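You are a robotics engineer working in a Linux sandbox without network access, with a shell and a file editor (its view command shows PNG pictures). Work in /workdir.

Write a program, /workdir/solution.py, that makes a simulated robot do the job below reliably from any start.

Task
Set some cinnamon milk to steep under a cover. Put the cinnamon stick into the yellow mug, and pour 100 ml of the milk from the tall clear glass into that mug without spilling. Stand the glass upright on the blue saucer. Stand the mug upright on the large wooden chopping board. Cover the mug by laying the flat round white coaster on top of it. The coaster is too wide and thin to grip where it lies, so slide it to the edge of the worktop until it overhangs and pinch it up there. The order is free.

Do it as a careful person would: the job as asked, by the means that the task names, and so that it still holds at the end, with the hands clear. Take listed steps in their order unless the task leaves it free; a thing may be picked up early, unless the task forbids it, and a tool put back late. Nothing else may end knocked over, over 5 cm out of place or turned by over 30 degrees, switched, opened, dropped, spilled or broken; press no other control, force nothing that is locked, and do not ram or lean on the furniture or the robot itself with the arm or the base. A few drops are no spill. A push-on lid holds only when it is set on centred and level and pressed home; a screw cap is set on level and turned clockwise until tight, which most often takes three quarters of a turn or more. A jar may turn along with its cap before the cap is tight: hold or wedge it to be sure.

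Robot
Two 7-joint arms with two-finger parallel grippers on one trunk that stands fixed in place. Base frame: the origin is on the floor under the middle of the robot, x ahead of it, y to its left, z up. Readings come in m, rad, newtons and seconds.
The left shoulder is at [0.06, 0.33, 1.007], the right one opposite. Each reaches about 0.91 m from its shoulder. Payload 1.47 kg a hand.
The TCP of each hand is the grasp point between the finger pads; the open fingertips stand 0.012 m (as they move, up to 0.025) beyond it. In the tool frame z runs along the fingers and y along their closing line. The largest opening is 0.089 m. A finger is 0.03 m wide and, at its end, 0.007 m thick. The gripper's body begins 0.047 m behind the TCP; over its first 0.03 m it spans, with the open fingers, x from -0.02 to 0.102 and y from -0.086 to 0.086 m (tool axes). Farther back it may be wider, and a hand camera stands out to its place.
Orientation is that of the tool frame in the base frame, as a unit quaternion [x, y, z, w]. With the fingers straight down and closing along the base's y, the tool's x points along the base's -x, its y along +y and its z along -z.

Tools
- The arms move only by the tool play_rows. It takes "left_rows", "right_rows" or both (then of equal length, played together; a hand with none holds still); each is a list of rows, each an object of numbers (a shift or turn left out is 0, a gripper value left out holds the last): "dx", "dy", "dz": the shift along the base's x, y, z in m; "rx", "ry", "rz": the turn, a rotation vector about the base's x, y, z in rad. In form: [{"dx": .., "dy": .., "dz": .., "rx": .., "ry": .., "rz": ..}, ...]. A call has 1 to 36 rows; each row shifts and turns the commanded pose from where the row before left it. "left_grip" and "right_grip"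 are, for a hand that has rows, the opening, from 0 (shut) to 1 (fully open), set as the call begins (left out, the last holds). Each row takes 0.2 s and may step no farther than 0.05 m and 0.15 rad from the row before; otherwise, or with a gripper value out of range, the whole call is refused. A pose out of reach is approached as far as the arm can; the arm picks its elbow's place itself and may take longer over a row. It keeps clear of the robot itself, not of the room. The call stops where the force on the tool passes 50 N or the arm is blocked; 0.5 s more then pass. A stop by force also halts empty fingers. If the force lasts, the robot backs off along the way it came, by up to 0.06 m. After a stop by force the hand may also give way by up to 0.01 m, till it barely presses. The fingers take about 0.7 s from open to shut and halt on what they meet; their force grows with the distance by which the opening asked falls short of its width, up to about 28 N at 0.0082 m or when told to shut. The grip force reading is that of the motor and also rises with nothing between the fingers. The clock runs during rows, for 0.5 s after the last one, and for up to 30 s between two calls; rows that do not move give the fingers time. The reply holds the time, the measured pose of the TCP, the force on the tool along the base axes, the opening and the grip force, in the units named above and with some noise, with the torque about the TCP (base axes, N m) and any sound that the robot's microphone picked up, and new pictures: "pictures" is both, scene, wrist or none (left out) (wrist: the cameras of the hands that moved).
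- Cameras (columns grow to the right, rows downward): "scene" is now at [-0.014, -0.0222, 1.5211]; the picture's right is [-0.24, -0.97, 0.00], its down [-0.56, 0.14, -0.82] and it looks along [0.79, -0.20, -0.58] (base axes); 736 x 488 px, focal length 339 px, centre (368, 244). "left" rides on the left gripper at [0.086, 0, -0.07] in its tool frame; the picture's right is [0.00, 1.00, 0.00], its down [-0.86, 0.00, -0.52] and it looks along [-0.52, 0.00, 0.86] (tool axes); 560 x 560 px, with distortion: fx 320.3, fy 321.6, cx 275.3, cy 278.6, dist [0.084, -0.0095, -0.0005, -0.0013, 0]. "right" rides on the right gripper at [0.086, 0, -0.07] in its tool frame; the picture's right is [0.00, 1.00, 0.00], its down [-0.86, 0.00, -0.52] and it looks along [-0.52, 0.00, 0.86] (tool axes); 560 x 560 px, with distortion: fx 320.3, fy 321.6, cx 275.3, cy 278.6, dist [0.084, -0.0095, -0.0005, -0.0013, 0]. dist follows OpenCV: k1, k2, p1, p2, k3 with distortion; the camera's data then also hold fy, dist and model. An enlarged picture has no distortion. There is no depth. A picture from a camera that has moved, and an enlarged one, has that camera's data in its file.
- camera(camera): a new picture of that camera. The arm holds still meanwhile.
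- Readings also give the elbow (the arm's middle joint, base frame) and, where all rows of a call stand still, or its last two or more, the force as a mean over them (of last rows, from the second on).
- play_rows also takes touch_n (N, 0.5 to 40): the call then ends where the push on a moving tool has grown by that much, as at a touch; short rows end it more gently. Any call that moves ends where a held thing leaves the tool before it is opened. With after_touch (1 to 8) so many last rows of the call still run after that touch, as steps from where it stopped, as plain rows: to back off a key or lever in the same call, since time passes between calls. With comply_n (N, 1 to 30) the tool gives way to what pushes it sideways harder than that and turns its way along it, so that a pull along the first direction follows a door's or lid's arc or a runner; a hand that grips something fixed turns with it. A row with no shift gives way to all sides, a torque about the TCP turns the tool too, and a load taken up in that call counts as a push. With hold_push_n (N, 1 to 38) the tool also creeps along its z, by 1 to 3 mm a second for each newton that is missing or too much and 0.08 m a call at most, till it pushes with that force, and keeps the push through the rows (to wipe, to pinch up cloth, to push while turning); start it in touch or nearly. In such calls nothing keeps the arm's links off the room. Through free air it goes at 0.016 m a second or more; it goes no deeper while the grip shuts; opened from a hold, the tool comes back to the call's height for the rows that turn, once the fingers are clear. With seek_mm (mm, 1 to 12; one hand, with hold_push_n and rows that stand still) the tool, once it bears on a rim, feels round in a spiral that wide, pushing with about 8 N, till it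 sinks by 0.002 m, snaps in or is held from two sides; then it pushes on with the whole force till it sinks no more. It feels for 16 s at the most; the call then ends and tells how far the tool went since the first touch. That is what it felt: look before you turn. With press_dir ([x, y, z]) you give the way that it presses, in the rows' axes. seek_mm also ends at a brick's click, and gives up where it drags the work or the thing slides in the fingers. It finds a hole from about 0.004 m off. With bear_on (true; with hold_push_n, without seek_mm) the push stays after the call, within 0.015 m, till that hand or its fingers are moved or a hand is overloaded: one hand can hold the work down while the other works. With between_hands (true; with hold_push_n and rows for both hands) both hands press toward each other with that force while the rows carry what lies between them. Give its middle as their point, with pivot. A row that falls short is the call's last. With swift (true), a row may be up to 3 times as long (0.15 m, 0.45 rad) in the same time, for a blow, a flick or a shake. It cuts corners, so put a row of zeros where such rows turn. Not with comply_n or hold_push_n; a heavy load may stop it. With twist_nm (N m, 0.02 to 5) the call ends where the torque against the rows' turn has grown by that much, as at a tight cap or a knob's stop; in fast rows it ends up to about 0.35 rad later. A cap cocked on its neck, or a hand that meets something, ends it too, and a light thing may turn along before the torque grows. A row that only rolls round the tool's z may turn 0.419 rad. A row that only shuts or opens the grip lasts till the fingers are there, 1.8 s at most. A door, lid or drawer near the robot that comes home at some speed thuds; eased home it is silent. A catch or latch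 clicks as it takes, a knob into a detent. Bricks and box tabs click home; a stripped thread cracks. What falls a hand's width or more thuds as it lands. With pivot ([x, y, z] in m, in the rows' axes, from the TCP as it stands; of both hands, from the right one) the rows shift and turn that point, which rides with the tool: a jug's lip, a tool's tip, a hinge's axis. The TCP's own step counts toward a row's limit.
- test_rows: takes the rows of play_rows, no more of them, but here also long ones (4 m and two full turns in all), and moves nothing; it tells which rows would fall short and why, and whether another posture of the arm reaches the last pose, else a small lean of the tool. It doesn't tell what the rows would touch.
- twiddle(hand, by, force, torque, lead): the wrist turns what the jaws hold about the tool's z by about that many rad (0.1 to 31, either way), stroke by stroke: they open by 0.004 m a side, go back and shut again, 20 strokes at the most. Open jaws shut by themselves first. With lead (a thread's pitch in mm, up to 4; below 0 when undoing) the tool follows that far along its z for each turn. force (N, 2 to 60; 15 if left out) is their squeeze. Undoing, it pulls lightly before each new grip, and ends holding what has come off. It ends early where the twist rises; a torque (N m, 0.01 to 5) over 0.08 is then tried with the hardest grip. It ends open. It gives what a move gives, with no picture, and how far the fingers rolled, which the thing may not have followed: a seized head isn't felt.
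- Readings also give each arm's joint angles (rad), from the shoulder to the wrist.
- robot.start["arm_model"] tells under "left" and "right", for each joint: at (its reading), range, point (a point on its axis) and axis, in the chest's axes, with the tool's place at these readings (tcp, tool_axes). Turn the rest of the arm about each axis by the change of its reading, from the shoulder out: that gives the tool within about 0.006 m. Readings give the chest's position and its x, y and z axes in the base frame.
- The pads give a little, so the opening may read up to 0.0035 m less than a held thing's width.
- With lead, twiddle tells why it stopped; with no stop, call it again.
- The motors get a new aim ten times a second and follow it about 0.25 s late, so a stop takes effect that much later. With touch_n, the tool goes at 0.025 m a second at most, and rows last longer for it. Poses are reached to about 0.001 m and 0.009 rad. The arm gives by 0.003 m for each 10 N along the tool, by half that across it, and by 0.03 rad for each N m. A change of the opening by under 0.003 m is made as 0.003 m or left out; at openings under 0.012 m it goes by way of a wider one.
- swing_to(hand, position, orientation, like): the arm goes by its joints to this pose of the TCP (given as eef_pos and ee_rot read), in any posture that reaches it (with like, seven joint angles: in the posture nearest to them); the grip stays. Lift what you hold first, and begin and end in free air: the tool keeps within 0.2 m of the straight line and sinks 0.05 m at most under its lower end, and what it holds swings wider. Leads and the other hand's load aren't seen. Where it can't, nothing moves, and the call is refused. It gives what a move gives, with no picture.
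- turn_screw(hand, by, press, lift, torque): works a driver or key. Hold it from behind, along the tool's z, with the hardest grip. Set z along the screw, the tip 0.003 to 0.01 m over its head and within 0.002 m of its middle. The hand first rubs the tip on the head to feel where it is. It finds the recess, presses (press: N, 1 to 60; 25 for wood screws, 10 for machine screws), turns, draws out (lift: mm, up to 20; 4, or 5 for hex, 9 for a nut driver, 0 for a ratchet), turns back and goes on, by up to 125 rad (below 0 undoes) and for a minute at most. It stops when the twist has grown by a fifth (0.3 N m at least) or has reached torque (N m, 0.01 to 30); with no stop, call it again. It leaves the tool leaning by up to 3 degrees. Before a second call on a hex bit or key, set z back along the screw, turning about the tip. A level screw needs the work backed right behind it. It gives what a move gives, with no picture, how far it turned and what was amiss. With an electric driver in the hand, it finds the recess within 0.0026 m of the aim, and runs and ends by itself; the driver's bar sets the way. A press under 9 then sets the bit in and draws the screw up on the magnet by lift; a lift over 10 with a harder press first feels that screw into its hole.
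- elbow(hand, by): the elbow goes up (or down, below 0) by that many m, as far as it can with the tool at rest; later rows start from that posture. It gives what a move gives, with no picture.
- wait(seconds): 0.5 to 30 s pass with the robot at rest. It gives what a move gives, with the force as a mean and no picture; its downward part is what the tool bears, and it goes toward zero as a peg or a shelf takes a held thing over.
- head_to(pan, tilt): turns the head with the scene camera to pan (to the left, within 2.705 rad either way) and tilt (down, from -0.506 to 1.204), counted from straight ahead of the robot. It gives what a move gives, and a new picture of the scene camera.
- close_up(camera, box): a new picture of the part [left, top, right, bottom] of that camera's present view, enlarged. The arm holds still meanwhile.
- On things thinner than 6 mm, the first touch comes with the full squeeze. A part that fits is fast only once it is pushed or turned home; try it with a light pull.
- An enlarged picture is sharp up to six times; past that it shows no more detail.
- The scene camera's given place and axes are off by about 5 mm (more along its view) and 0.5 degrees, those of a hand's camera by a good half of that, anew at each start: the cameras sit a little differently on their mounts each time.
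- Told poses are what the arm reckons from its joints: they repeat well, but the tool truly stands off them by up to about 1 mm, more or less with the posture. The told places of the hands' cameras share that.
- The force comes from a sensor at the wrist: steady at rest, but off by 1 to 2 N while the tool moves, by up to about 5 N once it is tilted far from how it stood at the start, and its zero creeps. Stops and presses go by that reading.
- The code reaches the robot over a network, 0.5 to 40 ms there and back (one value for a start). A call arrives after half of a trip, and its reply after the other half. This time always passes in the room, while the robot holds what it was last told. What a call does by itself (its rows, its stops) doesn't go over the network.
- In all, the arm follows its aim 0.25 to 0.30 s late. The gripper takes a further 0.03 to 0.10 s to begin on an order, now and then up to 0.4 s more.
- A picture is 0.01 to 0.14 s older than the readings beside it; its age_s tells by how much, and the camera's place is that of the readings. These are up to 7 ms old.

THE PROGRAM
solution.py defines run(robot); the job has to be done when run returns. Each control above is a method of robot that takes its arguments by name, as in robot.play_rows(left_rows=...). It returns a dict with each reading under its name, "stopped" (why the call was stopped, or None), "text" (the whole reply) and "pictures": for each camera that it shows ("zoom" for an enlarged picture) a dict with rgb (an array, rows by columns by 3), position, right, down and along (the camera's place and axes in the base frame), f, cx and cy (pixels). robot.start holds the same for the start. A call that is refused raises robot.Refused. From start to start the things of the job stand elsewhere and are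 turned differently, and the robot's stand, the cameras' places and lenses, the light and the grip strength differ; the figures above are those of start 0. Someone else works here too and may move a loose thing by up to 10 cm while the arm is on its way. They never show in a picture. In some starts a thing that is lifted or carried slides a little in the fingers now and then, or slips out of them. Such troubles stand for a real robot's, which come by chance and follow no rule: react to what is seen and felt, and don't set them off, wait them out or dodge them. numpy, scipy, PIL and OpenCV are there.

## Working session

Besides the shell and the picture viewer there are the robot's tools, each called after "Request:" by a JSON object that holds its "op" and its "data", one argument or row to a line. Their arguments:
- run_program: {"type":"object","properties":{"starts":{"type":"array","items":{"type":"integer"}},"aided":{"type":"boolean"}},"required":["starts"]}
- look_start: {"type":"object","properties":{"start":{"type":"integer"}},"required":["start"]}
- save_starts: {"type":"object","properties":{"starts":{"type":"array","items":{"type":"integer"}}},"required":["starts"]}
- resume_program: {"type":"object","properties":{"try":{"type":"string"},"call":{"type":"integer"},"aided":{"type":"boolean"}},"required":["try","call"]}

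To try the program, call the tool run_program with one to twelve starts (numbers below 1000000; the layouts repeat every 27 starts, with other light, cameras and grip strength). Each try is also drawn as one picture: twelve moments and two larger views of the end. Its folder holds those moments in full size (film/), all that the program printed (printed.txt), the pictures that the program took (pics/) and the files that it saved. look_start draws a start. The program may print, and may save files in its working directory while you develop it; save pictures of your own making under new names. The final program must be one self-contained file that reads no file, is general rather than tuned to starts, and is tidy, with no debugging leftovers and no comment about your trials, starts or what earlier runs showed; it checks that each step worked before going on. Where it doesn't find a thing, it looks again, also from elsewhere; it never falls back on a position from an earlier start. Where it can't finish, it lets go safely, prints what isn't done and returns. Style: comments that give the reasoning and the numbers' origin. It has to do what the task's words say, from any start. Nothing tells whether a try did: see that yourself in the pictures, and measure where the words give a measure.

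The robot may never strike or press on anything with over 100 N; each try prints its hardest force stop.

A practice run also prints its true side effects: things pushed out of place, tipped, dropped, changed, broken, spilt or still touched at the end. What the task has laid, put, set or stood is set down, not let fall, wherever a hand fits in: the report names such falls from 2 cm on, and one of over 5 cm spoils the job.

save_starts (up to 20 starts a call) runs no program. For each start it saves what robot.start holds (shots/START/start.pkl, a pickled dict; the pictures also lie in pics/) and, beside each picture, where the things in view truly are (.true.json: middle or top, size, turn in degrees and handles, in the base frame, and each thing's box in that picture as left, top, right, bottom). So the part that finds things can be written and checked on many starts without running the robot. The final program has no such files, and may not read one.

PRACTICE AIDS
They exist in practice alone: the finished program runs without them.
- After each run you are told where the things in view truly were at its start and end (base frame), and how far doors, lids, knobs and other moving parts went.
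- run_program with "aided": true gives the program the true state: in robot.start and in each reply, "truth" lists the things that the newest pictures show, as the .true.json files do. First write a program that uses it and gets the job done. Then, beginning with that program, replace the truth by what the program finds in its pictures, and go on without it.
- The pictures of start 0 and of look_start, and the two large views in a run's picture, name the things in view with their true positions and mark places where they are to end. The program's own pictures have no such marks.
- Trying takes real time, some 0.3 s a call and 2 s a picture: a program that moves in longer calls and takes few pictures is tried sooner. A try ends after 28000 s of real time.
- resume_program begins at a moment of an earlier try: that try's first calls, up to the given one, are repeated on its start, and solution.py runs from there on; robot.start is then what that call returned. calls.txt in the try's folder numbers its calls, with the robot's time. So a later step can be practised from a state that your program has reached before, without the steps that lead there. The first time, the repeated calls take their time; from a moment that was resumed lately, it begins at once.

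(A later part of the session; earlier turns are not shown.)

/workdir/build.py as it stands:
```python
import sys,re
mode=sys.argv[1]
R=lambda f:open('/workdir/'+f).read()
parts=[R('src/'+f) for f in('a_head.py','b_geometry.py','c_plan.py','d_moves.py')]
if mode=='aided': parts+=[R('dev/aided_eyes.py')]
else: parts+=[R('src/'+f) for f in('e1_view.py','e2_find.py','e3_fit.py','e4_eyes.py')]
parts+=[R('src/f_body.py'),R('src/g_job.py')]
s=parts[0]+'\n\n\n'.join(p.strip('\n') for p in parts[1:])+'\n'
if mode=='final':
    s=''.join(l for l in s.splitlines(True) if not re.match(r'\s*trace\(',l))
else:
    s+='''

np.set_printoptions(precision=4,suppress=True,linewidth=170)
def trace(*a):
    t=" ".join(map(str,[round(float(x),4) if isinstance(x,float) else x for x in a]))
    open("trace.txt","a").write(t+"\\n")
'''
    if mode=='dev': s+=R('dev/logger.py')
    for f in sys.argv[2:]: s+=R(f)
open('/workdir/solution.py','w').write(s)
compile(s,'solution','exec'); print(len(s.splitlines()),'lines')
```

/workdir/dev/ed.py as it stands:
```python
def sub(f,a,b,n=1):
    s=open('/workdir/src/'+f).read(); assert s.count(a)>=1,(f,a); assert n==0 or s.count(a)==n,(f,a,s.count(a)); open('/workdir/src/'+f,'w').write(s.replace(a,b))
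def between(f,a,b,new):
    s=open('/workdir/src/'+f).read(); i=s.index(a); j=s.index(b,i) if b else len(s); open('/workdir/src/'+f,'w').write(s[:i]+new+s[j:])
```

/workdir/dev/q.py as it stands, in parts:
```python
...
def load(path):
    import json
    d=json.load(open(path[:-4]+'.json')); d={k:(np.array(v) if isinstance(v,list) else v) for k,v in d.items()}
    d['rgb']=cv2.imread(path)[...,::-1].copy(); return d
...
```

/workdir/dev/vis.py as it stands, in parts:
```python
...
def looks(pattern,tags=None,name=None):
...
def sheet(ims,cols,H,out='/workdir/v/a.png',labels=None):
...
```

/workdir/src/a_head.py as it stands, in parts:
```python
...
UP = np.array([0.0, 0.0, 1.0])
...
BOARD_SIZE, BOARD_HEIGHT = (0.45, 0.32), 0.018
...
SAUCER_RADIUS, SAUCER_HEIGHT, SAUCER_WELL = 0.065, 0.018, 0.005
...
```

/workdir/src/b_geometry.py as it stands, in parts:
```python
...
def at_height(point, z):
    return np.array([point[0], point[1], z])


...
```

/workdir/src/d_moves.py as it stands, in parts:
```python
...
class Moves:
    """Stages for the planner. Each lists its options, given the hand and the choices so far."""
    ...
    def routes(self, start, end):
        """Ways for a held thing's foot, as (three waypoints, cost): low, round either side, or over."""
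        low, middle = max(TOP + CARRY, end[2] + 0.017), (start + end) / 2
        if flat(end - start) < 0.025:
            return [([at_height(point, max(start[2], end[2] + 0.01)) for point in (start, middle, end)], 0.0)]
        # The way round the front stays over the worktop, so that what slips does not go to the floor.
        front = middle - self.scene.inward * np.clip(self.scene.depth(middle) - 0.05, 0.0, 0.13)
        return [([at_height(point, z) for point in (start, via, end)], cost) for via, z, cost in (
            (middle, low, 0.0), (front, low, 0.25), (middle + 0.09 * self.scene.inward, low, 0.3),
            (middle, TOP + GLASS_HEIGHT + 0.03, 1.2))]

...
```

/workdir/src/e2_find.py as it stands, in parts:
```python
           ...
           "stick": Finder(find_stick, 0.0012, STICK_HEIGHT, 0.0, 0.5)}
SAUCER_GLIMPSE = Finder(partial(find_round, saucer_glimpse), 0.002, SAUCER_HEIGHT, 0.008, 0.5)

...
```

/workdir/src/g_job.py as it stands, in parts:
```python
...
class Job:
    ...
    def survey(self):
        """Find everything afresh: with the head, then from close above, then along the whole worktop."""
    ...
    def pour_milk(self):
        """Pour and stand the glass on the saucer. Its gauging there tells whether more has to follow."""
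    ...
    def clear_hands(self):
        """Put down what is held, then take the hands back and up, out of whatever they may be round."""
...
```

```bash
cd /workdir; for s in 0 4 1 2; do echo "=== $s"; grep  "sight saucer\|STEP\|stood glass" runs/025_start$s/trace.txt | cut -c1-200 | head -32; done; cat dev/vis.py; head -30 runs/025_start0/calls.txt | cut -c1-400
```

```text
=== 0
  sight saucer 0.3365 0.0309 [ 0.4834 -0.8146  0.    ] 0.91
  sight saucer 0.0 0.0228 [ 0.4653 -0.4985  0.    ] 0.91
  sight saucer 0.9519 0.0204 [0.5622 0.1503 0.    ] 0.91
  sight saucer 0.0 0.0193 [0.4653 0.3015 0.    ] 0.91
  sight saucer 0.2523 0.0309 [ 0.4822 -0.8144  0.    ] 0.91
  sight saucer -0.0402 0.0204 [0.5628 0.0985 0.    ] 0.91
  sight saucer 0.9504 0.0204 [0.5622 0.1503 0.    ] 0.91
  sight saucer -0.08 0.0193 [0.4653 0.3015 0.    ] 0.91
  sight saucer -0.0005 0.0039 [0.5618 0.1508 0.    ] 0.91
  sight saucer 0.6482 0.0068 [0.5522 0.1407 0.    ] 0.91
STEP mug_to_board 49.1
STEP pour_milk 93.7
  sight saucer 0.6444 0.0022 [0.5563 0.1367 0.    ] 0.91
stood glass [0.0004 0.0003 0.0004] [-0.3, 0.1, 0.7]
  sight saucer 0.6163 0.0028 [0.5527 0.1447 0.    ] 0.91
STEP stick_to_mug 215.7
STEP slide_coaster 250.9
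  sight saucer 0.7452 0.0064 [0.5511 0.1432 0.    ] 0.91
STEP cover_mug 276.7
  sight saucer 0.2522 0.0309 [ 0.4818 -0.8136  0.    ] 0.91
  sight saucer -0.0358 0.0201 [0.552  0.0985 0.    ] 0.91
  sight saucer 0.8145 0.0204 [0.5616 0.1501 0.    ] 0.91
  sight saucer -0.08 0.0192 [0.4635 0.3015 0.    ] 0.91
  sight saucer 0.7763 0.0038 [0.5533 0.1444 0.    ] 0.91
=== 4
  sight saucer 0.3362 0.0274 [ 0.6568 -0.5006  0.    ] 0.91
  sight saucer 0.311 0.0281 [ 0.6746 -0.4886  0.    ] 0.91
  sight saucer 0.934 0.023 [0.5705 0.3709 0.    ] 0.91
  sight saucer 0.9492 0.0229 [0.5744 0.3735 0.    ] 0.91
  sight saucer 0.9182 0.0039 [0.5714 0.3722 0.    ] 0.91
  sight saucer 0.9306 0.0043 [0.5721 0.3734 0.    ] 0.91
STEP mug_to_board 32.6
STEP pour_milk 80.9
  sight saucer 0.5869 0.0022 [0.578  0.3856 0.    ] 0.91
stood glass [ 0.     -0.0002  0.0029] [-0.9, -1.6, -0.5]
  sight saucer 0.6567 0.0029 [0.5705 0.3724 0.    ] 0.91
STEP pour_milk 176.1
  sight saucer 0.7376 0.0034 [0.5708 0.373  0.    ] 0.91
  sight saucer 0.6864 0.0029 [0.5709 0.3718 0.    ] 0.91
  sight saucer 0.7311 0.0021 [0.555  0.3918 0.    ] 0.91
  sight saucer 0.9228 0.0023 [0.5709 0.3761 0.    ] 0.91
  sight saucer 0.7293 0.0022 [0.5748 0.3843 0.    ] 0.91
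stood glass [ 0.0001 -0.0003  0.0025] [-1.1, -1.7, -0.5]
  sight saucer 0.6545 0.0029 [0.5703 0.3722 0.    ] 0.91
STEP stick_to_mug 269.1
  sight saucer 0.7129 0.0036 [0.5676 0.3738 0.    ] 0.91
  sight saucer 0.3761 0.0041 [0.5708 0.3741 0.    ] 0.91
  sight saucer 0.2581 0.0274 [ 0.6568 -0.5007  0.    ] 0.91
  sight saucer 0.2339 0.024 [ 0.5736 -0.4253  0.    ] 0.91
  sight saucer 0.7576 0.023 [0.5706 0.3708 0.    ] 0.91
  sight saucer 0.7714 0.0229 [0.5741 0.3734 0.    ] 0.91
  sight saucer 0.7684 0.0038 [0.5696 0.373  0.    ] 0.91
STEP stick_to_mug 316.1
STEP slide_coaster 355.3
  sight saucer 0.8901 0.0036 [0.5706 0.3722 0.    ] 0.91
  sight saucer 0.8488 0.0045 [0.572  0.3719 0.    ] 0.91
  sight saucer 0.7591 0.0044 [0.5701 0.3724 0.    ] 0.91
=== 1
  sight saucer 0.3563 0.0277 [ 0.6633 -0.5082  0.    ] 0.91
  sight saucer 0.338 0.0232 [ 0.5251 -0.4479  0.    ] 0.91
  sight saucer 0.0062 0.0176 [0.463  0.0003 0.    ] 0.91
  sight saucer 0.9476 0.026 [0.5532 0.5723 0.    ] 0.91
  sight saucer 0.0021 0.006 [0.5478 0.5617 0.    ] 0.91
  sight saucer 0.556 0.0067 [0.543  0.5652 0.    ] 0.91
  sight saucer 0.9391 0.0046 [0.5424 0.5667 0.    ] 0.91
STEP mug_to_board 42.3
  sight saucer 0.8969 0.0099 [0.5438 0.5623 0.    ] 0.91
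  sight saucer 0.7712 0.0197 [0.5435 0.5546 0.    ] 0.91
STEP pour_milk 89.6
  sight saucer 0.5497 0.0048 [0.5448 0.5654 0.    ] 0.91
  sight saucer 0.8599 0.0022 [0.5445 0.5573 0.    ] 0.91
stood glass [-0.0007  0.      0.0023] [1.3, 3.7, -1.8]
  sight saucer 0.6858 0.003 [0.5437 0.5673 0.    ] 0.91
STEP stick_to_mug 213.7
  sight saucer 0.8158 0.0062 [0.5424 0.5673 0.    ] 0.91
  sight saucer 0.4888 0.0221 [0.5485 0.5582 0.    ] 0.91
STEP slide_coaster 260.7
STEP cover_mug 293.8
  sight saucer 0.2723 0.0277 [ 0.6615 -0.5081  0.    ] 0.91
  sight saucer 0.2596 0.0281 [ 0.6735 -0.4904  0.    ] 0.91
  sight saucer -0.0613 0.0245 [0.5421 0.4891 0.    ] 0.91
  sight saucer 0.7527 0.026 [0.5533 0.5724 0.    ] 0.91
  sight saucer 0.7879 0.0038 [0.5417 0.5672 0.    ] 0.91
=== 2
  sight saucer 0.3304 0.0233 [ 0.5318 -0.4682  0.    ] 0.91
  sight saucer 0.3505 0.0221 [ 0.4808 -0.4443  0.    ] 0.91
  sight saucer 0.9338 0.0247 [0.6322 0.3679 0.    ] 0.91
  sight saucer 0.9322 0.0244 [0.6309 0.3674 0.    ] 0.91
  sight saucer 0.9161 0.0041 [0.643 0.36  0.   ] 0.91
  sight saucer 0.9146 0.0044 [0.6405 0.3611 0.    ] 0.91
STEP mug_to_board 35.0
STEP pour_milk 83.4
  sight saucer 0.5348 0.0042 [0.6448 0.3489 0.    ] 0.91
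  sight saucer 0.227 0.0023 [0.6251 0.4212 0.    ] 0.91
  sight saucer 0.7548 0.0246 [0.6317 0.3675 0.    ] 0.91
stood glass [0.0003 0.0005 0.0035] [-0.1, 0.5, 0.9]
  sight saucer 0.7229 0.0027 [0.6411 0.3652 0.    ] 0.91
STEP glass_to_saucer 191.4
STEP stick_to_mug 191.4
STEP slide_coaster 191.4
  sight saucer 0.7722 0.0067 [0.6357 0.358  0.    ] 0.91
STEP glass_to_saucer 223.6
STEP stick_to_mug 223.6
  sight saucer 0.261 0.0219 [ 0.4763 -0.4656  0.    ] 0.91
  sight saucer 0.2718 0.0242 [ 0.5688 -0.4434  0.    ] 0.91
  sight saucer 0.7759 0.0247 [0.6323 0.3678 0.    ] 0.91
  sight saucer 0.7706 0.0244 [0.6311 0.3675 0.    ] 0.91
  sight saucer 0.7661 0.0038 [0.6401 0.3615 0.    ] 0.91
STEP glass_to_saucer 253.7
STEP stick_to_mug 253.7
import sys,pickle,glob,time,numpy as np
import os
files=['a_head.py','b_geometry.py','c_plan.py','d_moves.py']+sorted(f for f in os.listdir('/workdir/src') if f.startswith('e') and f.endswith('.py'))
for f in files: exec(compile(open('/workdir/src/'+f).read(),'/workdir/src/'+f,'exec'))
np.set_printoptions(precision=4,suppress=True,linewidth=170)
def trace(*a): pass
NAMES={'board':'large chopping board','mug':'yellow mug','glass':'tall glass','saucer':'saucer','coaster':'coaster','stick':'cinnamon stick'}
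def true_things(truth):
    out={}
    for t in truth or []:
        for n,k in NAMES.items():
            if t['name']==k:
                y=np.radians(t['yaw'])
                if n=='board': c=at_height(t.get('top',t.get('centre')),TOP)
                else:
                    c=np.array(t['centre'],float); c[2]-=t['size'][2]/2
                    if n=='mug': c-=0.0175*heading(y)
                out[n]=Thing(c,y)
    return out
def looks(pattern,tags=None,name=None):
    for f in sorted(glob.glob('/workdir/runs/'+pattern+'/looks.pkl')):
        with open(f,'rb') as h:
            i=0
            while True:
                try: r=pickle.load(h)
                except EOFError: break
                i+=1
                if (tags and r['tag'] not in tags) or (name and r.get('name')!=name): continue
                r['pic']['rgb']=cv2.imdecode(r['pic']['rgb'],1); r['run']=f.split('/')[-2]; r['id']=r['run'].replace('_start','_')+':%d'%i; r['T']=true_things(r['truth'])
                yield r
def sheet(ims,cols,H,out='/workdir/v/a.png',labels=None):
    o=[]
    for i,im in enumerate(ims):
        im=np.clip(im,0,255).astype(np.uint8)
        if im.ndim==2: im=np.dstack([im]*3)
        s=H/im.shape[0]; im=np.ascontiguousarray(cv2.resize(im,(int(im.shape[1]*s),H),interpolation=cv2.INTER_AREA if s<1 else cv2.INTER_CUBIC)[...,::-1])
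        if labels: cv2.putText(im,str(labels[i]),(3,12),0,0.4,(0,0,0),3);cv2.putText(im,str(labels[i]),(3,12),0,0.4,(0,255,255),1)
        o.append(im)
    rows=[np.hstack(o[i:i+cols]) for i in range(0,len(o),cols)]; W=max(r.shape[1] for r in rows)
    cv2.imwrite(out,np.vstack([np.pad(r,((0,0),(0,W-r.shape[1]),(0,0))) for r in rows]))
L=pickle.load(open('/workdir/dev/layouts.pkl','rb'))
def true_scene(s):
    T=true_things(L[s%27].values()); b=T['board']; sc=Scene(b.yaw,b.foot@heading(b.yaw)-0.25); return sc,T
1 3.1 s swing_to
2 5.3 s swing_to
3 7.6 s swing_to
4 9.8 s swing_to
5 11.2 s head_to
6 11.2 s close_up
7 12.6 s head_to
8 12.6 s close_up
9 14.1 s head_to
10 14.2 s close_up
11 15.5 s head_to
12 15.6 s close_up
13 23.3 s play_rows
14 24.1 s swing_to
15 26.1 s head_to
16 26.2 s close_up
17 27.5 s head_to
18 27.6 s close_up
19 29.0 s head_to
20 29.1 s close_up
21 30.4 s head_to
22 30.5 s close_up
23 37.0 s play_rows
24 39.7 s swing_to
25 39.7 s camera
26 45.2 s swing_to
27 46.8 s play_rows
28 49.1 s swing_to
29 49.1 s camera
30 52.7 s play_rows
```

View /workdir/runs/025_start2/film.png

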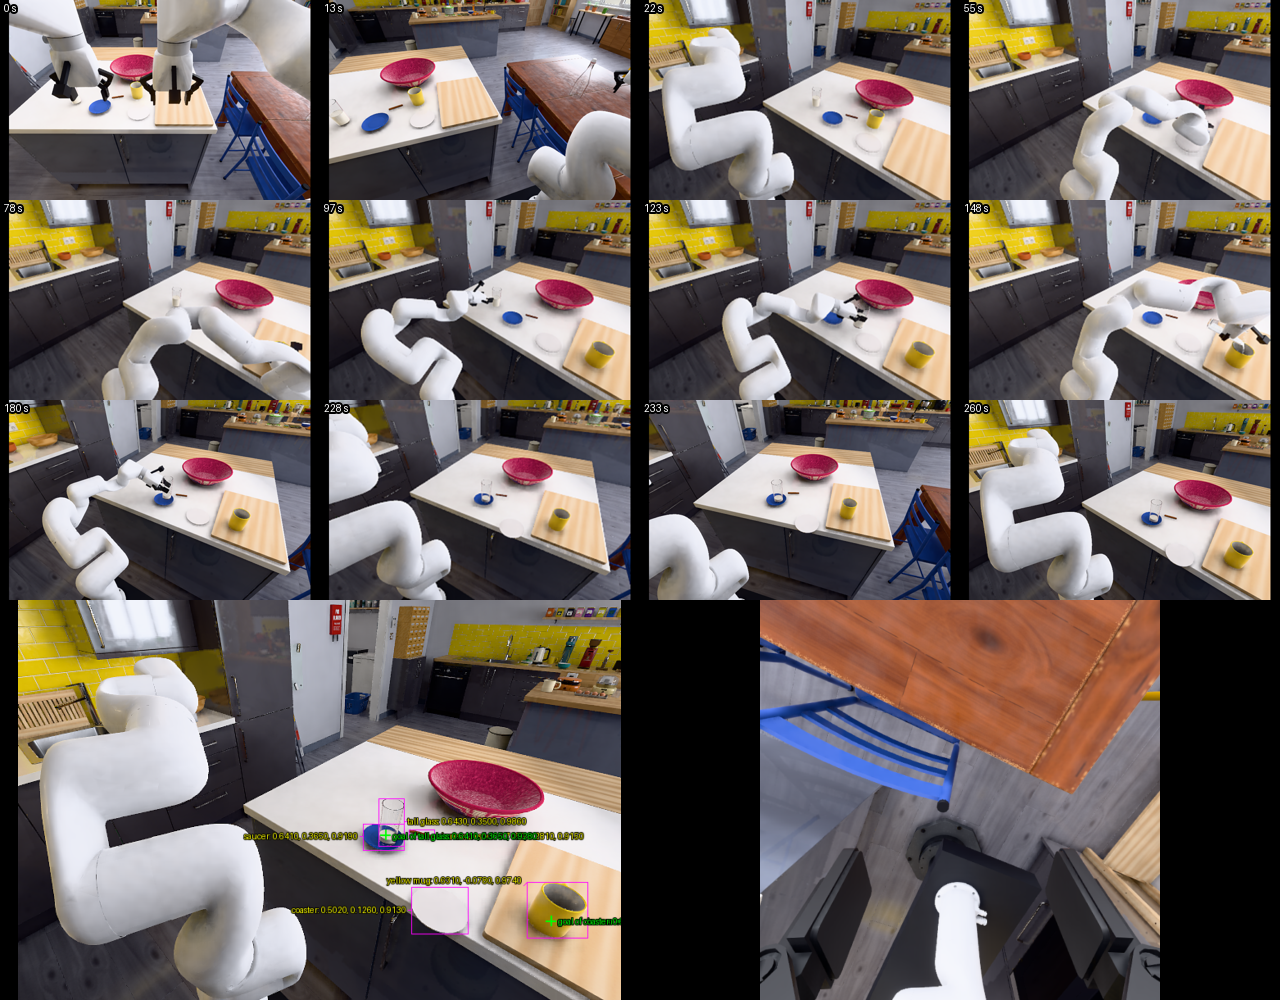

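```bash
cd /workdir/dev; export OMP_NUM_THREADS=1; cat exp_spill.py; grep -n "def next_steps" -A22 src_021/g_job.py | head -50; cat > t30.py <<'E'
exec(open('vis.py').read())
ims=[];lab=[]
for r in looks('025_start2',('seat',),'glass'):
    ims.append(r['pic']['rgb']); lab.append(r['id']+' %.0f'%r['time'])
    p,f=r['poses']['left']
    for t in r['truth'] or []:
        if t['name']=='tall glass': print(r['id'],r['time'],(np.array(t['centre'])-p)@f,t, r['widths'])
sheet(ims,3,500,labels=lab)
E
python t30.py
```

```text
import sys
sys.path.insert(0,'/workdir/dev')
from vis import *
import os; os.chdir('/workdir/dev')
from t7 import MOUNT
run,rid,tilts=sys.argv[1],sys.argv[2],sys.argv[3]
SH=pickle.load(open('shifts.pkl','rb'))
R=[r for r in looks(run,('held',),'glass')]
r=[r for r in R if r['id'].endswith(':'+rid)][0]; r2=[q for q in R if q['id'].endswith(':%d'%(int(rid)+2))][0]
up=(r2['poses'][r['cam']][1]@r2['grip'][1])[:,2]; toward=up*(1,1,0)/flat(up)
st=pickle.load(open('/workdir/shots/%s/start.pkl'%run.split('start')[1],'rb'))
src=''.join(open('/workdir/src/'+f).read() for f in files+['f_body.py'])
A=lambda x:'np.array(%r)'%(np.asarray(x).tolist(),)
src+=f'''
def trace(*a): print(*a)
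def run(robot):
    b=Body.__new__(Body); b.robot=robot; b.readings=robot.start; hand={r['cam']!r}
    b.call("wait",seconds=1)
    g=Grip({A(r['grip'][0])},{A(r['grip'][1])},outline("glass")); toward={A(toward)}; shift={A(SH[r['run'],r['cam']])}
    mount={{{",".join("%r:%s"%(k,A(v)) for k,v in MOUNT.items())}}}
    b.move(hand,[b.shifted(hand,-toward*0.07)],CAREFUL)
    p,R=b.pose(hand); axes=R@g.frame; lip=p+R@g.foot+UP*GLASS_HEIGHT+toward*0.03; rel=(p-lip)
    def at(t):
        Q=turn(np.cross(UP,toward)*t*DEG); return Leg(lip+Q@rel,Q@R,0.06)
    def measure(t):
        r=b.call("wait",seconds=2); v=View({{**b.picture(hand),**mount}},shift); g2,s=seat_in_fingers(v,"glass",g); up=b.pose(hand)[1][2]
        V,q=milk_in_glass(v,g2,up); print(t,"tilt %.1f V %.1f q %.2f s %.2f F %.2f"%(np.degrees(np.arccos(min(1,(up@g2.frame)[2]))),V,q,s,v.dbg),r[hand+"_force"])
    last=0; measure(0)
    for t in {tilts}:
        step=3 if max(t,last)<50 or t<last else 0.8
        b.move(hand,[at(a) for a in np.linspace(last,t,int(abs(t-last)/step)+2)[1:]],CAREFUL,eased=False); last=t
        if t<50: measure(t)
        else: b.call("wait",seconds=4); print("true tilt",t)
'''
open('/workdir/solution.py','w').write(src)
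471:    def next_steps(self):
472-        """The steps that may come next and whose things are there, best first."""
473-        undone, steps = " ".join(self.undone()), []
474-        if not self.scene.covered():
475-            steps += [(self.mug_to_board, {"mug", "board", "glass"})] * ("board" in undone)
476-            steps += [(self.pour_milk, {"glass", "mug", "saucer"})] * ("milk" in undone)
477-            steps += [(self.stick_to_mug, {"stick", "mug"})] * ("stick" in undone)
478-        steps.insert(len(steps) if "milk" in undone else 0, (self.glass_to_saucer, {"glass", "saucer"})) if "glass" in undone else None
479-        if undone == "the mug is not covered" and "coaster" in self.scene.things:
480-            steps += [(self.cover_mug, {"mug"})] * self.overhangs()
481-            steps += [(self.slide_coaster, {"mug"})] * (not self.scene.covered())
482-        return [step for step, needs in steps if needs <= set(self.scene.things)]
483-
484-    def advance(self):
485-        """Do the first step for which there is a way. Returns whether there was one."""
486-        for step in self.next_steps():
487-            try:
488-                trace("STEP", step.__name__, self.body.readings["time_s"])
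489-                step()
490-                return True
491-            except NoWay as trouble:
492-                print(f"Trouble: {trouble}.")
493-        return False
025_2:21 105.6 [-0.0002  0.0009  0.0021] {'name': 'tall glass', 'centre': [0.697, 0.536, 0.98], 'size': [0.064, 0.061, 0.14], 'yaw': 164.0, 'tilt': 0, 'foot_top_z': [0.91, 1.05]} {'left': 0.0576, 'right': 0.089}
025_2:22 106.9 [-0.0006  0.      0.0022] {'name': 'tall glass', 'centre': [0.697, 0.537, 0.999], 'size': [0.064, 0.061, 0.14], 'yaw': 164.0, 'tilt': 0, 'foot_top_z': [0.929, 1.07]} {'left': 0.0576, 'right': 0.089}
025_2:23 132.8 [-0.0087  0.0001  0.0054] {'name': 'tall glass', 'centre': [0.632, 0.016, 1.014], 'size': [0.064, 0.061, 0.14], 'yaw': 103.0, 'tilt': 1, 'foot_top_z': [0.944, 1.085]} {'left': 0.0573, 'right': 0.089}
025_2:25 139.5 [-0.008   0.0002  0.0051] {'name': 'tall glass', 'centre': [0.634, 0.006, 1.043], 'size': [0.064, 0.061, 0.14], 'yaw': 122.0, 'tilt': 60, 'foot_top_z': [0.97, 1.115]} {'left': 0.0573, 'right': 0.089}
025_2:26 161.7 [-0.0064  0.0002  0.0088] {'name': 'tall glass', 'centre': [0.638, 0.01, 1.023], 'size': [0.064, 0.061, 0.14], 'yaw': 104.0, 'tilt': 5, 'foot_top_z': [0.95, 1.096]} {'left': 0.0573, 'right': 0.089}
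025_2:27 178.2 [-0.0064  0.0009  0.0081] {'name': 'tall glass', 'centre': [0.646, 0.347, 1.012], 'size': [0.064, 0.061, 0.14], 'yaw': 104.0, 'tilt': 0, 'foot_top_z': [0.942, 1.082]} {'left': 0.0573, 'right': 0.089}
```

View /workdir/v/a.png

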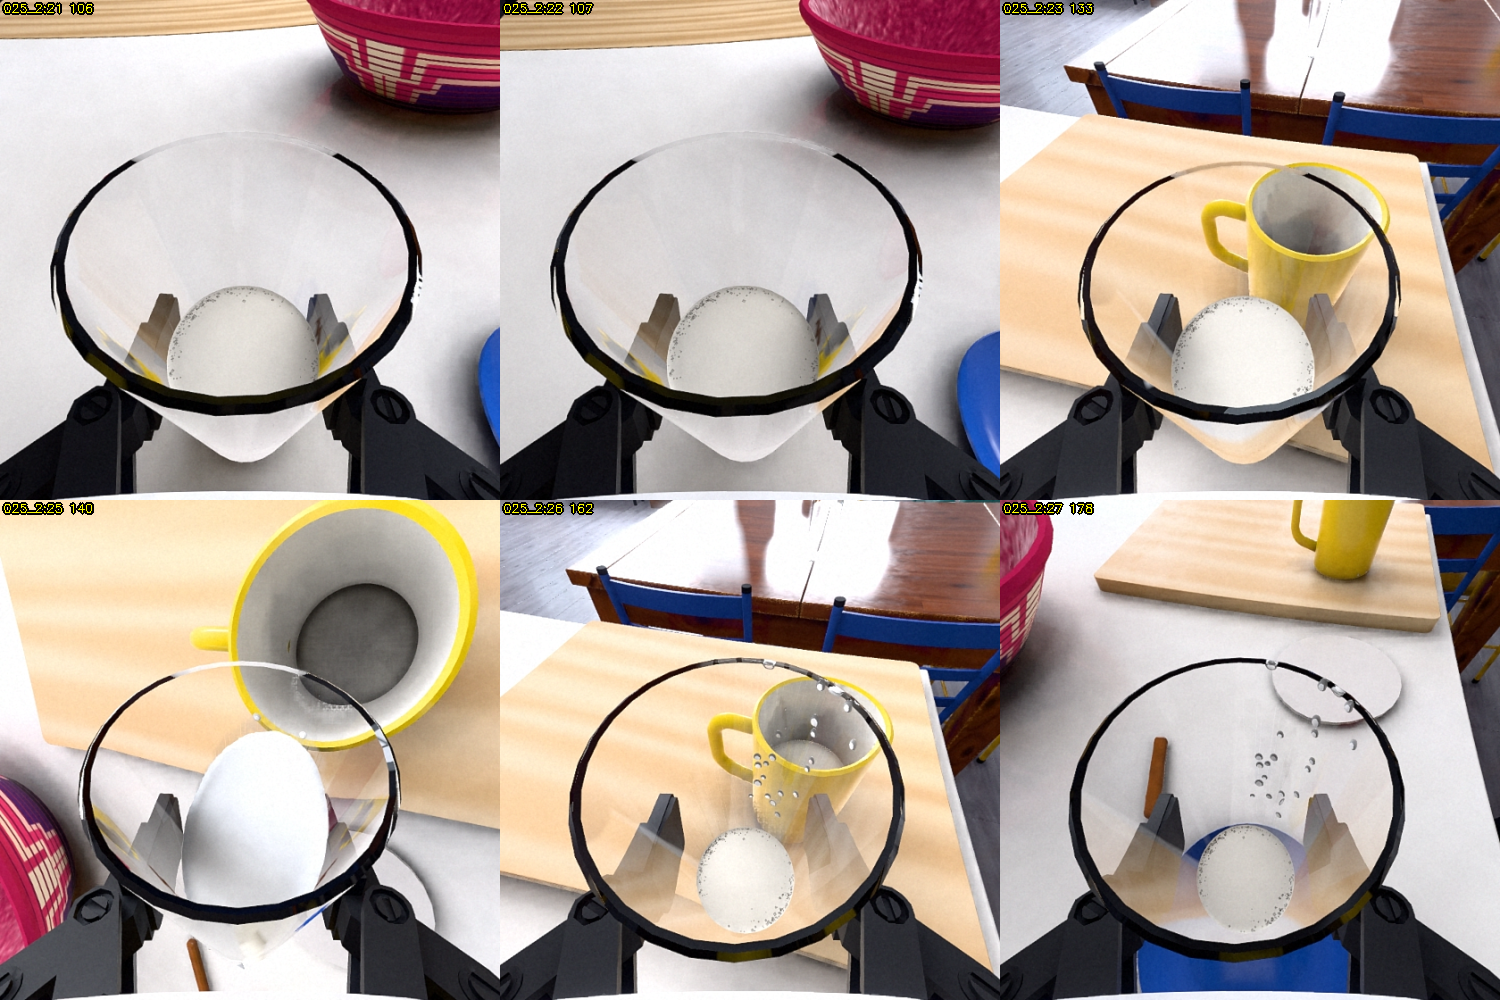

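```bash
cd /workdir/dev; python - <<'E'
from ed import *
sub('d_moves.py','''            return [([at_height(point, max(start[2], end[2] + 0.01)) for point in (start, middle, end)], 0.0)]''',
'''            return [([at_height(point, max(start[2], end[2] + 0.017)) for point in (start, middle, end)], 0.0)]''')
sub('e2_find.py','0.002, SAUCER_HEIGHT, 0.008, 0.5)','0.002, SAUCER_HEIGHT, 0.025, 0.5)')
E
cat > x_spill.py <<'E'

# experiment: pour beside the mug, so that the report tells the true dose
_tipped=Moves.tipped
def _beside(s,choice,tilt):
    mug=s.scene.things['mug']; s.scene.things['mug']=mug._replace(foot=mug.foot+s.scene.leftward*0.11*np.sign((s.scene.things['board'].foot-mug.foot)@s.scene.leftward))
    try: return _tipped(s,choice,tilt)
    finally: s.scene.things['mug']=mug
_spots=Moves.board_spots
def _fake(s):
    b=s.scene.things['board'].foot; side=np.sign((s.scene.things['glass'].foot-b)@s.scene.leftward)
    return b+UP*BOARD_HEIGHT+s.scene.leftward*side*0.1-s.scene.inward*0.08
def _tip2(s,choice,tilt):
    mug=s.scene.things['mug']; s.scene.things['mug']=mug._replace(foot=_fake(s))
    try: return _tipped(s,choice,tilt)
    finally: s.scene.things['mug']=mug
Moves.tipped=_tip2
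def run(robot):
    j=Job(robot); _job.append(j)
    for k in range(3):
        try:
            j.clear_hands(); j.survey(); j.moved=lambda *a:False
            if j.scene.filled is None or j.scene.milk==j.scene.filled: j.pour_milk()
            break
        except Trouble as t: print(t)
    print('filled',j.scene.filled,'left',j.scene.milk,'dose',j.scene.filled and j.scene.filled-j.scene.milk)
E
cd ..; python build.py dev dev/x_spill.py; python - <<'E'
import pickle,numpy as np
L=pickle.load(open('/workdir/dev/layouts.pkl','rb'))
for s in range(27):
    print(s,{k[:12]:np.round((v.get('centre') or v.get('top'))[:2],2).tolist() for k,v in L[s].items() if k in('yellow mug','tall glass','saucer','large chopping board','coaster','cinnamon stick')})
E
```

```text
2268 lines
0 {'cinnamon sti': [0.73, -0.13], 'yellow mug': [0.73, -0.34], 'tall glass': [0.78, 0.11], 'saucer': [0.56, 0.14], 'large choppi': [0.72, -0.58], 'coaster': [0.54, -0.15]}
1 {'cinnamon sti': [0.56, 0.34], 'yellow mug': [0.73, 0.15], 'tall glass': [0.71, 0.4], 'saucer': [0.54, 0.57], 'large choppi': [0.72, -0.08], 'coaster': [0.59, 0.19]}
2 {'cinnamon sti': [0.75, 0.28], 'yellow mug': [0.78, 0.15], 'tall glass': [0.7, 0.54], 'saucer': [0.64, 0.36], 'large choppi': [0.72, -0.14], 'coaster': [0.6, 0.12]}
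3 {'cinnamon sti': [0.53, 0.19], 'yellow mug': [0.78, 0.25], 'tall glass': [0.71, 0.64], 'saucer': [0.53, 0.5], 'large choppi': [0.72, -0.04], 'coaster': [0.64, 0.26]}
4 {'cinnamon sti': [0.63, 0.54], 'yellow mug': [0.78, 0.2], 'tall glass': [0.71, 0.32], 'saucer': [0.57, 0.37], 'large choppi': [0.72, -0.08], 'coaster': [0.6, 0.18]}
5 {'cinnamon sti': [0.54, 0.47], 'yellow mug': [0.74, 0.27], 'tall glass': [0.57, 0.67], 'saucer': [0.29, 0.48], 'large choppi': [0.92, 0.09], 'coaster': [0.62, 0.2]}
6 {'cinnamon sti': [0.71, -0.29], 'yellow mug': [0.69, -0.41], 'tall glass': [0.81, -0.02], 'saucer': [0.76, -0.17], 'large choppi': [0.45, -0.57], 'coaster': [0.57, -0.23]}
7 {'cinnamon sti': [0.5, 0.34], 'yellow mug': [0.78, 0.2], 'tall glass': [0.74, 0.46], 'saucer': [0.58, 0.5], 'large choppi': [0.72, -0.08], 'coaster': [0.55, 0.18]}
8 {'cinnamon sti': [0.69, 0.17], 'yellow mug': [0.71, 0.33], 'tall glass': [0.71, 0.62], 'saucer': [0.55, 0.58], 'large choppi': [0.72, -0.08], 'coaster': [0.58, 0.25]}
9 {'cinnamon sti': [0.65, 0.33], 'yellow mug': [0.78, 0.2], 'tall glass': [0.63, 0.45], 'saucer': [0.67, 0.61], 'large choppi': [0.72, -0.08], 'coaster': [0.56, 0.19]}
10 {'cinnamon sti': [0.64, 0.37], 'yellow mug': [0.76, 0.34], 'tall glass': [0.56, 0.66], 'saucer': [0.32, 0.46], 'large choppi': [0.92, 0.09], 'coaster': [0.61, 0.18]}
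11 {'cinnamon sti': [0.59, 0.54], 'yellow mug': [0.78, 0.2], 'tall glass': [0.69, 0.56], 'saucer': [0.53, 0.36], 'large choppi': [0.72, -0.08], 'coaster': [0.63, 0.19]}
12 {'cinnamon sti': [0.52, 0.46], 'yellow mug': [0.76, 0.34], 'tall glass': [0.46, 0.61], 'saucer': [0.33, 0.48], 'large choppi': [0.92, 0.09], 'coaster': [0.64, 0.17]}
13 {'cinnamon sti': [0.68, 0.24], 'yellow mug': [0.78, 0.2], 'tall glass': [0.72, 0.61], 'saucer': [0.54, 0.55], 'large choppi': [0.72, -0.08], 'coaster': [0.56, 0.18]}
14 {'cinnamon sti': [0.55, 0.56], 'yellow mug': [0.78, 0.25], 'tall glass': [0.71, 0.49], 'saucer': [0.6, 0.68], 'large choppi': [0.72, -0.04], 'coaster': [0.62, 0.26]}
15 {'cinnamon sti': [0.74, 0.48], 'yellow mug': [0.72, 0.27], 'tall glass': [0.66, 0.59], 'saucer': [0.58, 0.44], 'large choppi': [0.72, -0.04], 'coaster': [0.53, 0.24]}
16 {'cinnamon sti': [0.74, 0.35], 'yellow mug': [0.78, 0.25], 'tall glass': [0.6, 0.47], 'saucer': [0.68, 0.64], 'large choppi': [0.72, -0.04], 'coaster': [0.54, 0.23]}
17 {'cinnamon sti': [0.55, 0.42], 'yellow mug': [0.76, 0.34], 'tall glass': [0.52, 0.66], 'saucer': [0.39, 0.38], 'large choppi': [0.92, 0.09], 'coaster': [0.6, 0.21]}
18 {'cinnamon sti': [0.72, -0.02], 'yellow mug': [0.73, -0.33], 'tall glass': [0.71, -0.16], 'saucer': [0.56, -0.01], 'coaster': [0.58, -0.27], 'large choppi': [0.72, -0.58]}
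19 {'cinnamon sti': [0.68, 0.45], 'yellow mug': [0.73, 0.27], 'tall glass': [0.62, 0.46], 'saucer': [0.61, 0.63], 'large choppi': [0.72, -0.04], 'coaster': [0.55, 0.23]}
20 {'cinnamon sti': [0.56, 0.33], 'yellow mug': [0.78, 0.2], 'tall glass': [0.7, 0.55], 'saucer': [0.56, 0.48], 'large choppi': [0.72, -0.08], 'coaster': [0.61, 0.19]}
21 {'cinnamon sti': [0.54, -0.08], 'yellow mug': [0.78, -0.3], 'tall glass': [0.63, -0.1], 'saucer': [0.7, 0.12], 'large choppi': [0.72, -0.58], 'coaster': [0.6, -0.28]}
22 {'cinnamon sti': [0.51, 0.49], 'yellow mug': [0.78, 0.25], 'tall glass': [0.66, 0.62], 'saucer': [0.68, 0.48], 'large choppi': [0.72, -0.04], 'coaster': [0.57, 0.23]}
23 {'cinnamon sti': [0.66, -0.2], 'yellow mug': [0.78, -0.3], 'tall glass': [0.56, 0.0], 'saucer': [0.63, 0.14], 'large choppi': [0.72, -0.58], 'coaster': [0.53, -0.3]}
24 {'cinnamon sti': [0.57, 0.25], 'yellow mug': [0.71, 0.15], 'tall glass': [0.73, 0.46], 'saucer': [0.56, 0.42], 'large choppi': [0.72, -0.14], 'coaster': [0.56, 0.14]}
25 {'cinnamon sti': [0.61, 0.31], 'yellow mug': [0.78, 0.2], 'tall glass': [0.72, 0.38], 'saucer': [0.64, 0.52], 'large choppi': [0.72, -0.08], 'coaster': [0.55, 0.2]}
26 {'cinnamon sti': [0.49, 0.25], 'yellow mug': [0.71, 0.33], 'tall glass': [0.56, 0.67], 'saucer': [0.43, 0.36], 'large choppi': [0.92, 0.09], 'coaster': [0.62, 0.17]}
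```

Request:
{"op": "run_program", "data": {
  "starts": [7,11,16,20,25],
  "aided": true
}}

```text
start 7: the program ran to its end; ended at 116 s after 69 calls; force stops 0; side effects: none; picture: runs/026_start7/film.png
truly, at the start (base frame, m): cinnamon stick middle [0.503, 0.344, 0.915], turned -55.0 degrees; yellow mug middle [0.779, 0.2, 0.956], turned 0.0 degrees; tall glass middle [0.737, 0.464, 0.98], turned 88.0 degrees; saucer middle [0.58, 0.502, 0.919], turned 3.0 degrees; large chopping board top [0.715, -0.085, 0.928], turned 0.0 degrees; coaster middle [0.554, 0.184, 0.913], turned 144.0 degrees
truly, at the end (base frame, m): cinnamon stick middle [0.503, 0.344, 0.915], turned -55.0 degrees; yellow mug middle [0.779, 0.2, 0.956], turned 0.0 degrees; tall glass middle [0.757, 0.428, 0.98], turned 84.0 degrees; saucer middle [0.58, 0.502, 0.919], turned 3.0 degrees; large chopping board top [0.715, -0.085, 0.928], turned 0.0 degrees; coaster middle [0.554, 0.184, 0.913], turned 144.0 degrees; large chopping board middle [0.715, -0.085, 0.919], turned 0.0 degrees
truly, parts that move: island top drawer slides from 0 (shut) to 430 (open) mm: 0 at the start, 0 to 0 on the way, 0 at the end
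the glass has slid in the fingers
filled 154.72711980977203 left 153.7851361456509 dose 0.9419836641211248

start 11: the program ran to its end; ended at 139 s after 57 calls; force stops 0; side effects: spilled 95 ml or g; something was spilt; picture: runs/026_start11/film.png
truly, at the start (base frame, m): cinnamon stick middle [0.586, 0.539, 0.915], turned -116.0 degrees; yellow mug middle [0.779, 0.2, 0.956], turned 0.0 degrees; tall glass middle [0.686, 0.559, 0.98], turned 54.0 degrees; saucer middle [0.531, 0.359, 0.919], turned -2.0 degrees; large chopping board top [0.715, -0.085, 0.928], turned 0.0 degrees; coaster middle [0.631, 0.193, 0.913], turned 82.0 degrees
truly, at the end (base frame, m): cinnamon stick middle [0.586, 0.539, 0.915], turned -116.0 degrees; tall glass middle [0.534, 0.359, 0.986], turned 64.0 degrees; saucer middle [0.531, 0.359, 0.919], turned -2.0 degrees; large chopping board top [0.715, -0.085, 0.928], turned 0.0 degrees; coaster middle [0.631, 0.193, 0.913], turned 82.0 degrees
truly, parts that move: island top drawer slides from 0 (shut) to 430 (open) mm: 0 at the start, 0 to 0 on the way, 0 at the end
filled 140.87862013073422 left 43.6663651343874 dose 97.21225499634681

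start 16: the program ran to its end; ended at 142 s after 59 calls; force stops 0; side effects: spilled 92 ml or g; something was spilt; picture: runs/026_start16/film.png
truly, at the start (base frame, m): cinnamon stick middle [0.736, 0.354, 0.915], turned 6.0 degrees; yellow mug middle [0.779, 0.25, 0.956], turned 0.0 degrees; tall glass middle [0.596, 0.473, 0.98], turned 102.0 degrees; saucer middle [0.676, 0.643, 0.919], turned -163.0 degrees; large chopping board top [0.715, -0.035, 0.928], turned 0.0 degrees; coaster middle [0.539, 0.23, 0.913], turned 15.0 degrees
truly, at the end (base frame, m): cinnamon stick middle [0.736, 0.354, 0.915], turned 6.0 degrees; yellow mug middle [0.779, 0.25, 0.956], turned 0.0 degrees; tall glass middle [0.673, 0.638, 0.986], turned 89.0 degrees; saucer middle [0.676, 0.643, 0.919], turned -163.0 degrees; large chopping board top [0.715, -0.035, 0.928], turned 0.0 degrees; coaster middle [0.539, 0.23, 0.913], turned 15.0 degrees
truly, parts that move: island top drawer slides from 0 (shut) to 430 (open) mm: 0 at the start, 0 to 0 on the way, 0 at the end
filled 180.28615154226065 left 88.094774640418 dose 92.19137690184266

start 20: the program ran to its end; ended at 141 s after 58 calls; force stops 0; side effects: spilled 101 ml or g; something was spilt; picture: runs/026_start20/film.png
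truly, at the start (base frame, m): cinnamon stick middle [0.56, 0.326, 0.915], turned -172.0 degrees; yellow mug middle [0.779, 0.2, 0.956], turned 0.0 degrees; tall glass middle [0.696, 0.549, 0.98], turned -180.0 degrees; saucer middle [0.555, 0.484, 0.919], turned -51.0 degrees; large chopping board top [0.715, -0.085, 0.928], turned 0.0 degrees; coaster middle [0.613, 0.187, 0.913], turned -144.0 degrees
truly, at the end (base frame, m): cinnamon stick middle [0.56, 0.326, 0.915], turned -172.0 degrees; yellow mug middle [0.779, 0.2, 0.956], turned 0.0 degrees; tall glass middle [0.555, 0.48, 0.986], turned -172.0 degrees; saucer middle [0.555, 0.484, 0.919], turned -51.0 degrees; large chopping board top [0.715, -0.085, 0.928], turned 0.0 degrees; coaster middle [0.613, 0.187, 0.913], turned -144.0 degrees
truly, parts that move: island top drawer slides from 0 (shut) to 430 (open) mm: 0 at the start, 0 to 0 on the way, 0 at the end
filled 149.9716974966142 left 47.81340623083939 dose 102.15829126577482

start 25: the program ran to its end; ended at 138 s after 57 calls; force stops 0; side effects: spilled 100 ml or g; something was spilt; picture: runs/026_start25/film.png
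truly, at the start (base frame, m): cinnamon stick middle [0.609, 0.313, 0.915], turned 140.0 degrees; yellow mug middle [0.779, 0.2, 0.956], turned 0.0 degrees; tall glass middle [0.718, 0.375, 0.98], turned -118.0 degrees; saucer middle [0.642, 0.522, 0.919], turned 117.0 degrees; large chopping board top [0.715, -0.085, 0.928], turned 0.0 degrees; coaster middle [0.545, 0.197, 0.913], turned 90.0 degrees
truly, at the end (base frame, m): cinnamon stick middle [0.609, 0.313, 0.915], turned 140.0 degrees; yellow mug middle [0.779, 0.2, 0.956], turned 0.0 degrees; tall glass middle [0.642, 0.519, 0.986], turned -94.0 degrees; saucer middle [0.642, 0.522, 0.919], turned 117.0 degrees; large chopping board top [0.715, -0.085, 0.928], turned 0.0 degrees; coaster middle [0.545, 0.197, 0.913], turned 90.0 degrees
truly, parts that move: island top drawer slides from 0 (shut) to 430 (open) mm: 0 at the start, 0 to 0 on the way, 0 at the end
filled 130.58572833050866 left 29.03873715981638 dose 101.54699117069228
```

```bash
cd /workdir; for s in 7 11 16 20 25; do echo "=== $s"; grep "gauge\|tilt\|seat\|convey\|grip" runs/026_start$s/trace.txt | grep -v PIC| cut -c1-200; done; grep -n "def milk_in_glass" -A22 dev/src_021/e3_fit.py | head -40
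```

```text
=== 7
gauge 154.7271 0.6815
grip glass 0.0593 28.2
  seat glass 0.6567 [ 0.0022 -0.0001 -0.0006] 0.0
  seat glass 0.9485 [-0.0014 -0.0001 -0.0207] 0.0
  seat glass 0.9476 [ 0.  0. -0.] 0.0
convey glass True 71.4 [-1.3, 0.2, -1.3] 27.8
  seat glass 0.9348 [0.     0.     0.0003] 0.0
convey glass False 77.2 [-0.5, 0.5, -3.5] 28.1
  seat glass 0.9321 [-0. -0. -0.] 0.0
gauge 153.7851 0.6579
=== 11
gauge 140.8786 0.7627
grip glass 0.0577 25.8
  seat glass 0.7233 [ 0.0034 -0.0004 -0.0006] 0.0
  seat glass 0.7224 [-0.0001  0.      0.    ] 0.0
convey glass False 86.4 [-0.5, 0.1, -3.2] 23.5
  seat glass 0.7266 [ 0.0005  0.0005 -0.0003] 0.0
  seat glass 0.7238 [ 0. -0. -0.] 0.0
tilt 78.061 78.2688
tilt 79.561 79.5986 keep 40.8786 slant -45.0
  seat glass 0.7537 [ 0. -0.  0.] 0.0
convey glass False 127.8 [0.1, 0.4, -2.4] 23.3
  seat glass 0.7142 [-0. -0. -0.] 0.0
gauge 43.6664 0.7658
=== 16
gauge 180.2862 0.7317
grip glass 0.0581 26.5
  seat glass 0.4832 [ 0.0042  0.001  -0.0007] 0.0
  seat glass 0.5997 [0. 0. 0.] 0.0
convey glass False 77.9 [0.0, 0.3, -3.6] 26.8
  seat glass 0.59 [0.0003 0.0001 0.0002] 0.0
  seat glass 0.5035 [-0. -0.  0.] 0.0
tilt 72.7239 72.5603
tilt 74.2239 74.4469 keep 80.2862 slant -45.0
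  seat glass 0.6188 [0.     0.0002 0.0003] 0.0
convey glass False 130.0 [0.3, 0.6, -2.9] 26.2
  seat glass 0.6125 [-0.  0.  0.] 0.0
gauge 88.0948 0.7152
=== 20
gauge 149.9717 0.7283
grip glass 0.0592 28.1
  seat glass 0.6422 [ 0.0018 -0.0003  0.0015] 0.0
  seat glass 0.6277 [-0. -0. -0.] 0.0
convey glass False 83.5 [0.6, -0.8, -4.0] 28.0
  seat glass 0.7614 [ 0.  0. -0.] 0.0
  seat glass 0.5284 [ 0.0001 -0.      0.0003] 0.0
tilt 76.7512 76.7345
tilt 78.2512 78.5439 keep 49.9717 slant -45.0
  seat glass 0.6125 [ 0.     -0.0001  0.0004] 0.0
convey glass False 129.5 [0.5, -0.8, -3.1] 28.0
  seat glass 0.6478 [-0.0001  0.     -0.0003] 0.0
gauge 47.8134 0.7715
=== 25
gauge 130.5857 0.5922
grip glass 0.0584 27.6
  seat glass 0.5684 [ 0.0036 -0.0007 -0.0009] 0.0
  seat glass 0.5644 [ 0.0003 -0.0001  0.0001] 0.0
convey glass False 77.7 [0.4, 0.2, -3.6] 27.6
  seat glass 0.5432 [-0.0001  0.      0.    ] 0.0
  seat glass 0.5905 [ 0.0002 -0.0001  0.0002] 0.0
tilt 79.6412 79.3496
tilt 81.1412 81.1732 keep 30.5857 slant -58.0
  seat glass 0.625 [ 0.0001 -0.0001  0.0003] 0.0
convey glass False 125.6 [0.3, 0.0, -2.6] 27.7
  seat glass 0.525 [ 0.     -0.      0.0001] 0.0
gauge 29.0387 0.7284
141:def milk_in_glass(view, grip, up):
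142-    """The volume in the held glass, and how well the far edge of the milk shows.
143-
144-    The view and the upward direction are in the tool's frame.
145-    """
146-    lean = up @ grip.frame
147-    tilt = np.arccos(min(lean[2], 1.0))
148-    around = np.linspace(-75 * DEG, 75 * DEG, 60) + 0.5 * np.arctan2(-lean[1], 0.2 - lean[0])
149-    rise = -(lean[0] * np.cos(around) + lean[1] * np.sin(around)) / lean[2]
150-    levels = np.arange(0.0, GLASS_HEIGHT - 0.005 - GLASS_BORE[1] * np.tan(tilt), 0.0002)
151-    z = levels[:, None]
152-    for _ in range(3):
153-        z = levels[:, None] + bore(z) * rise
154-    edge = np.stack([bore(z) * np.cos(around), bore(z) * np.sin(around), np.maximum(z, GLASS_FLOOR)], -1)
155-    level, match = best_line(view, edge @ grip.frame.T + grip.foot, levels)
156-    return volume_under(level, tilt), match
157-
158-
```

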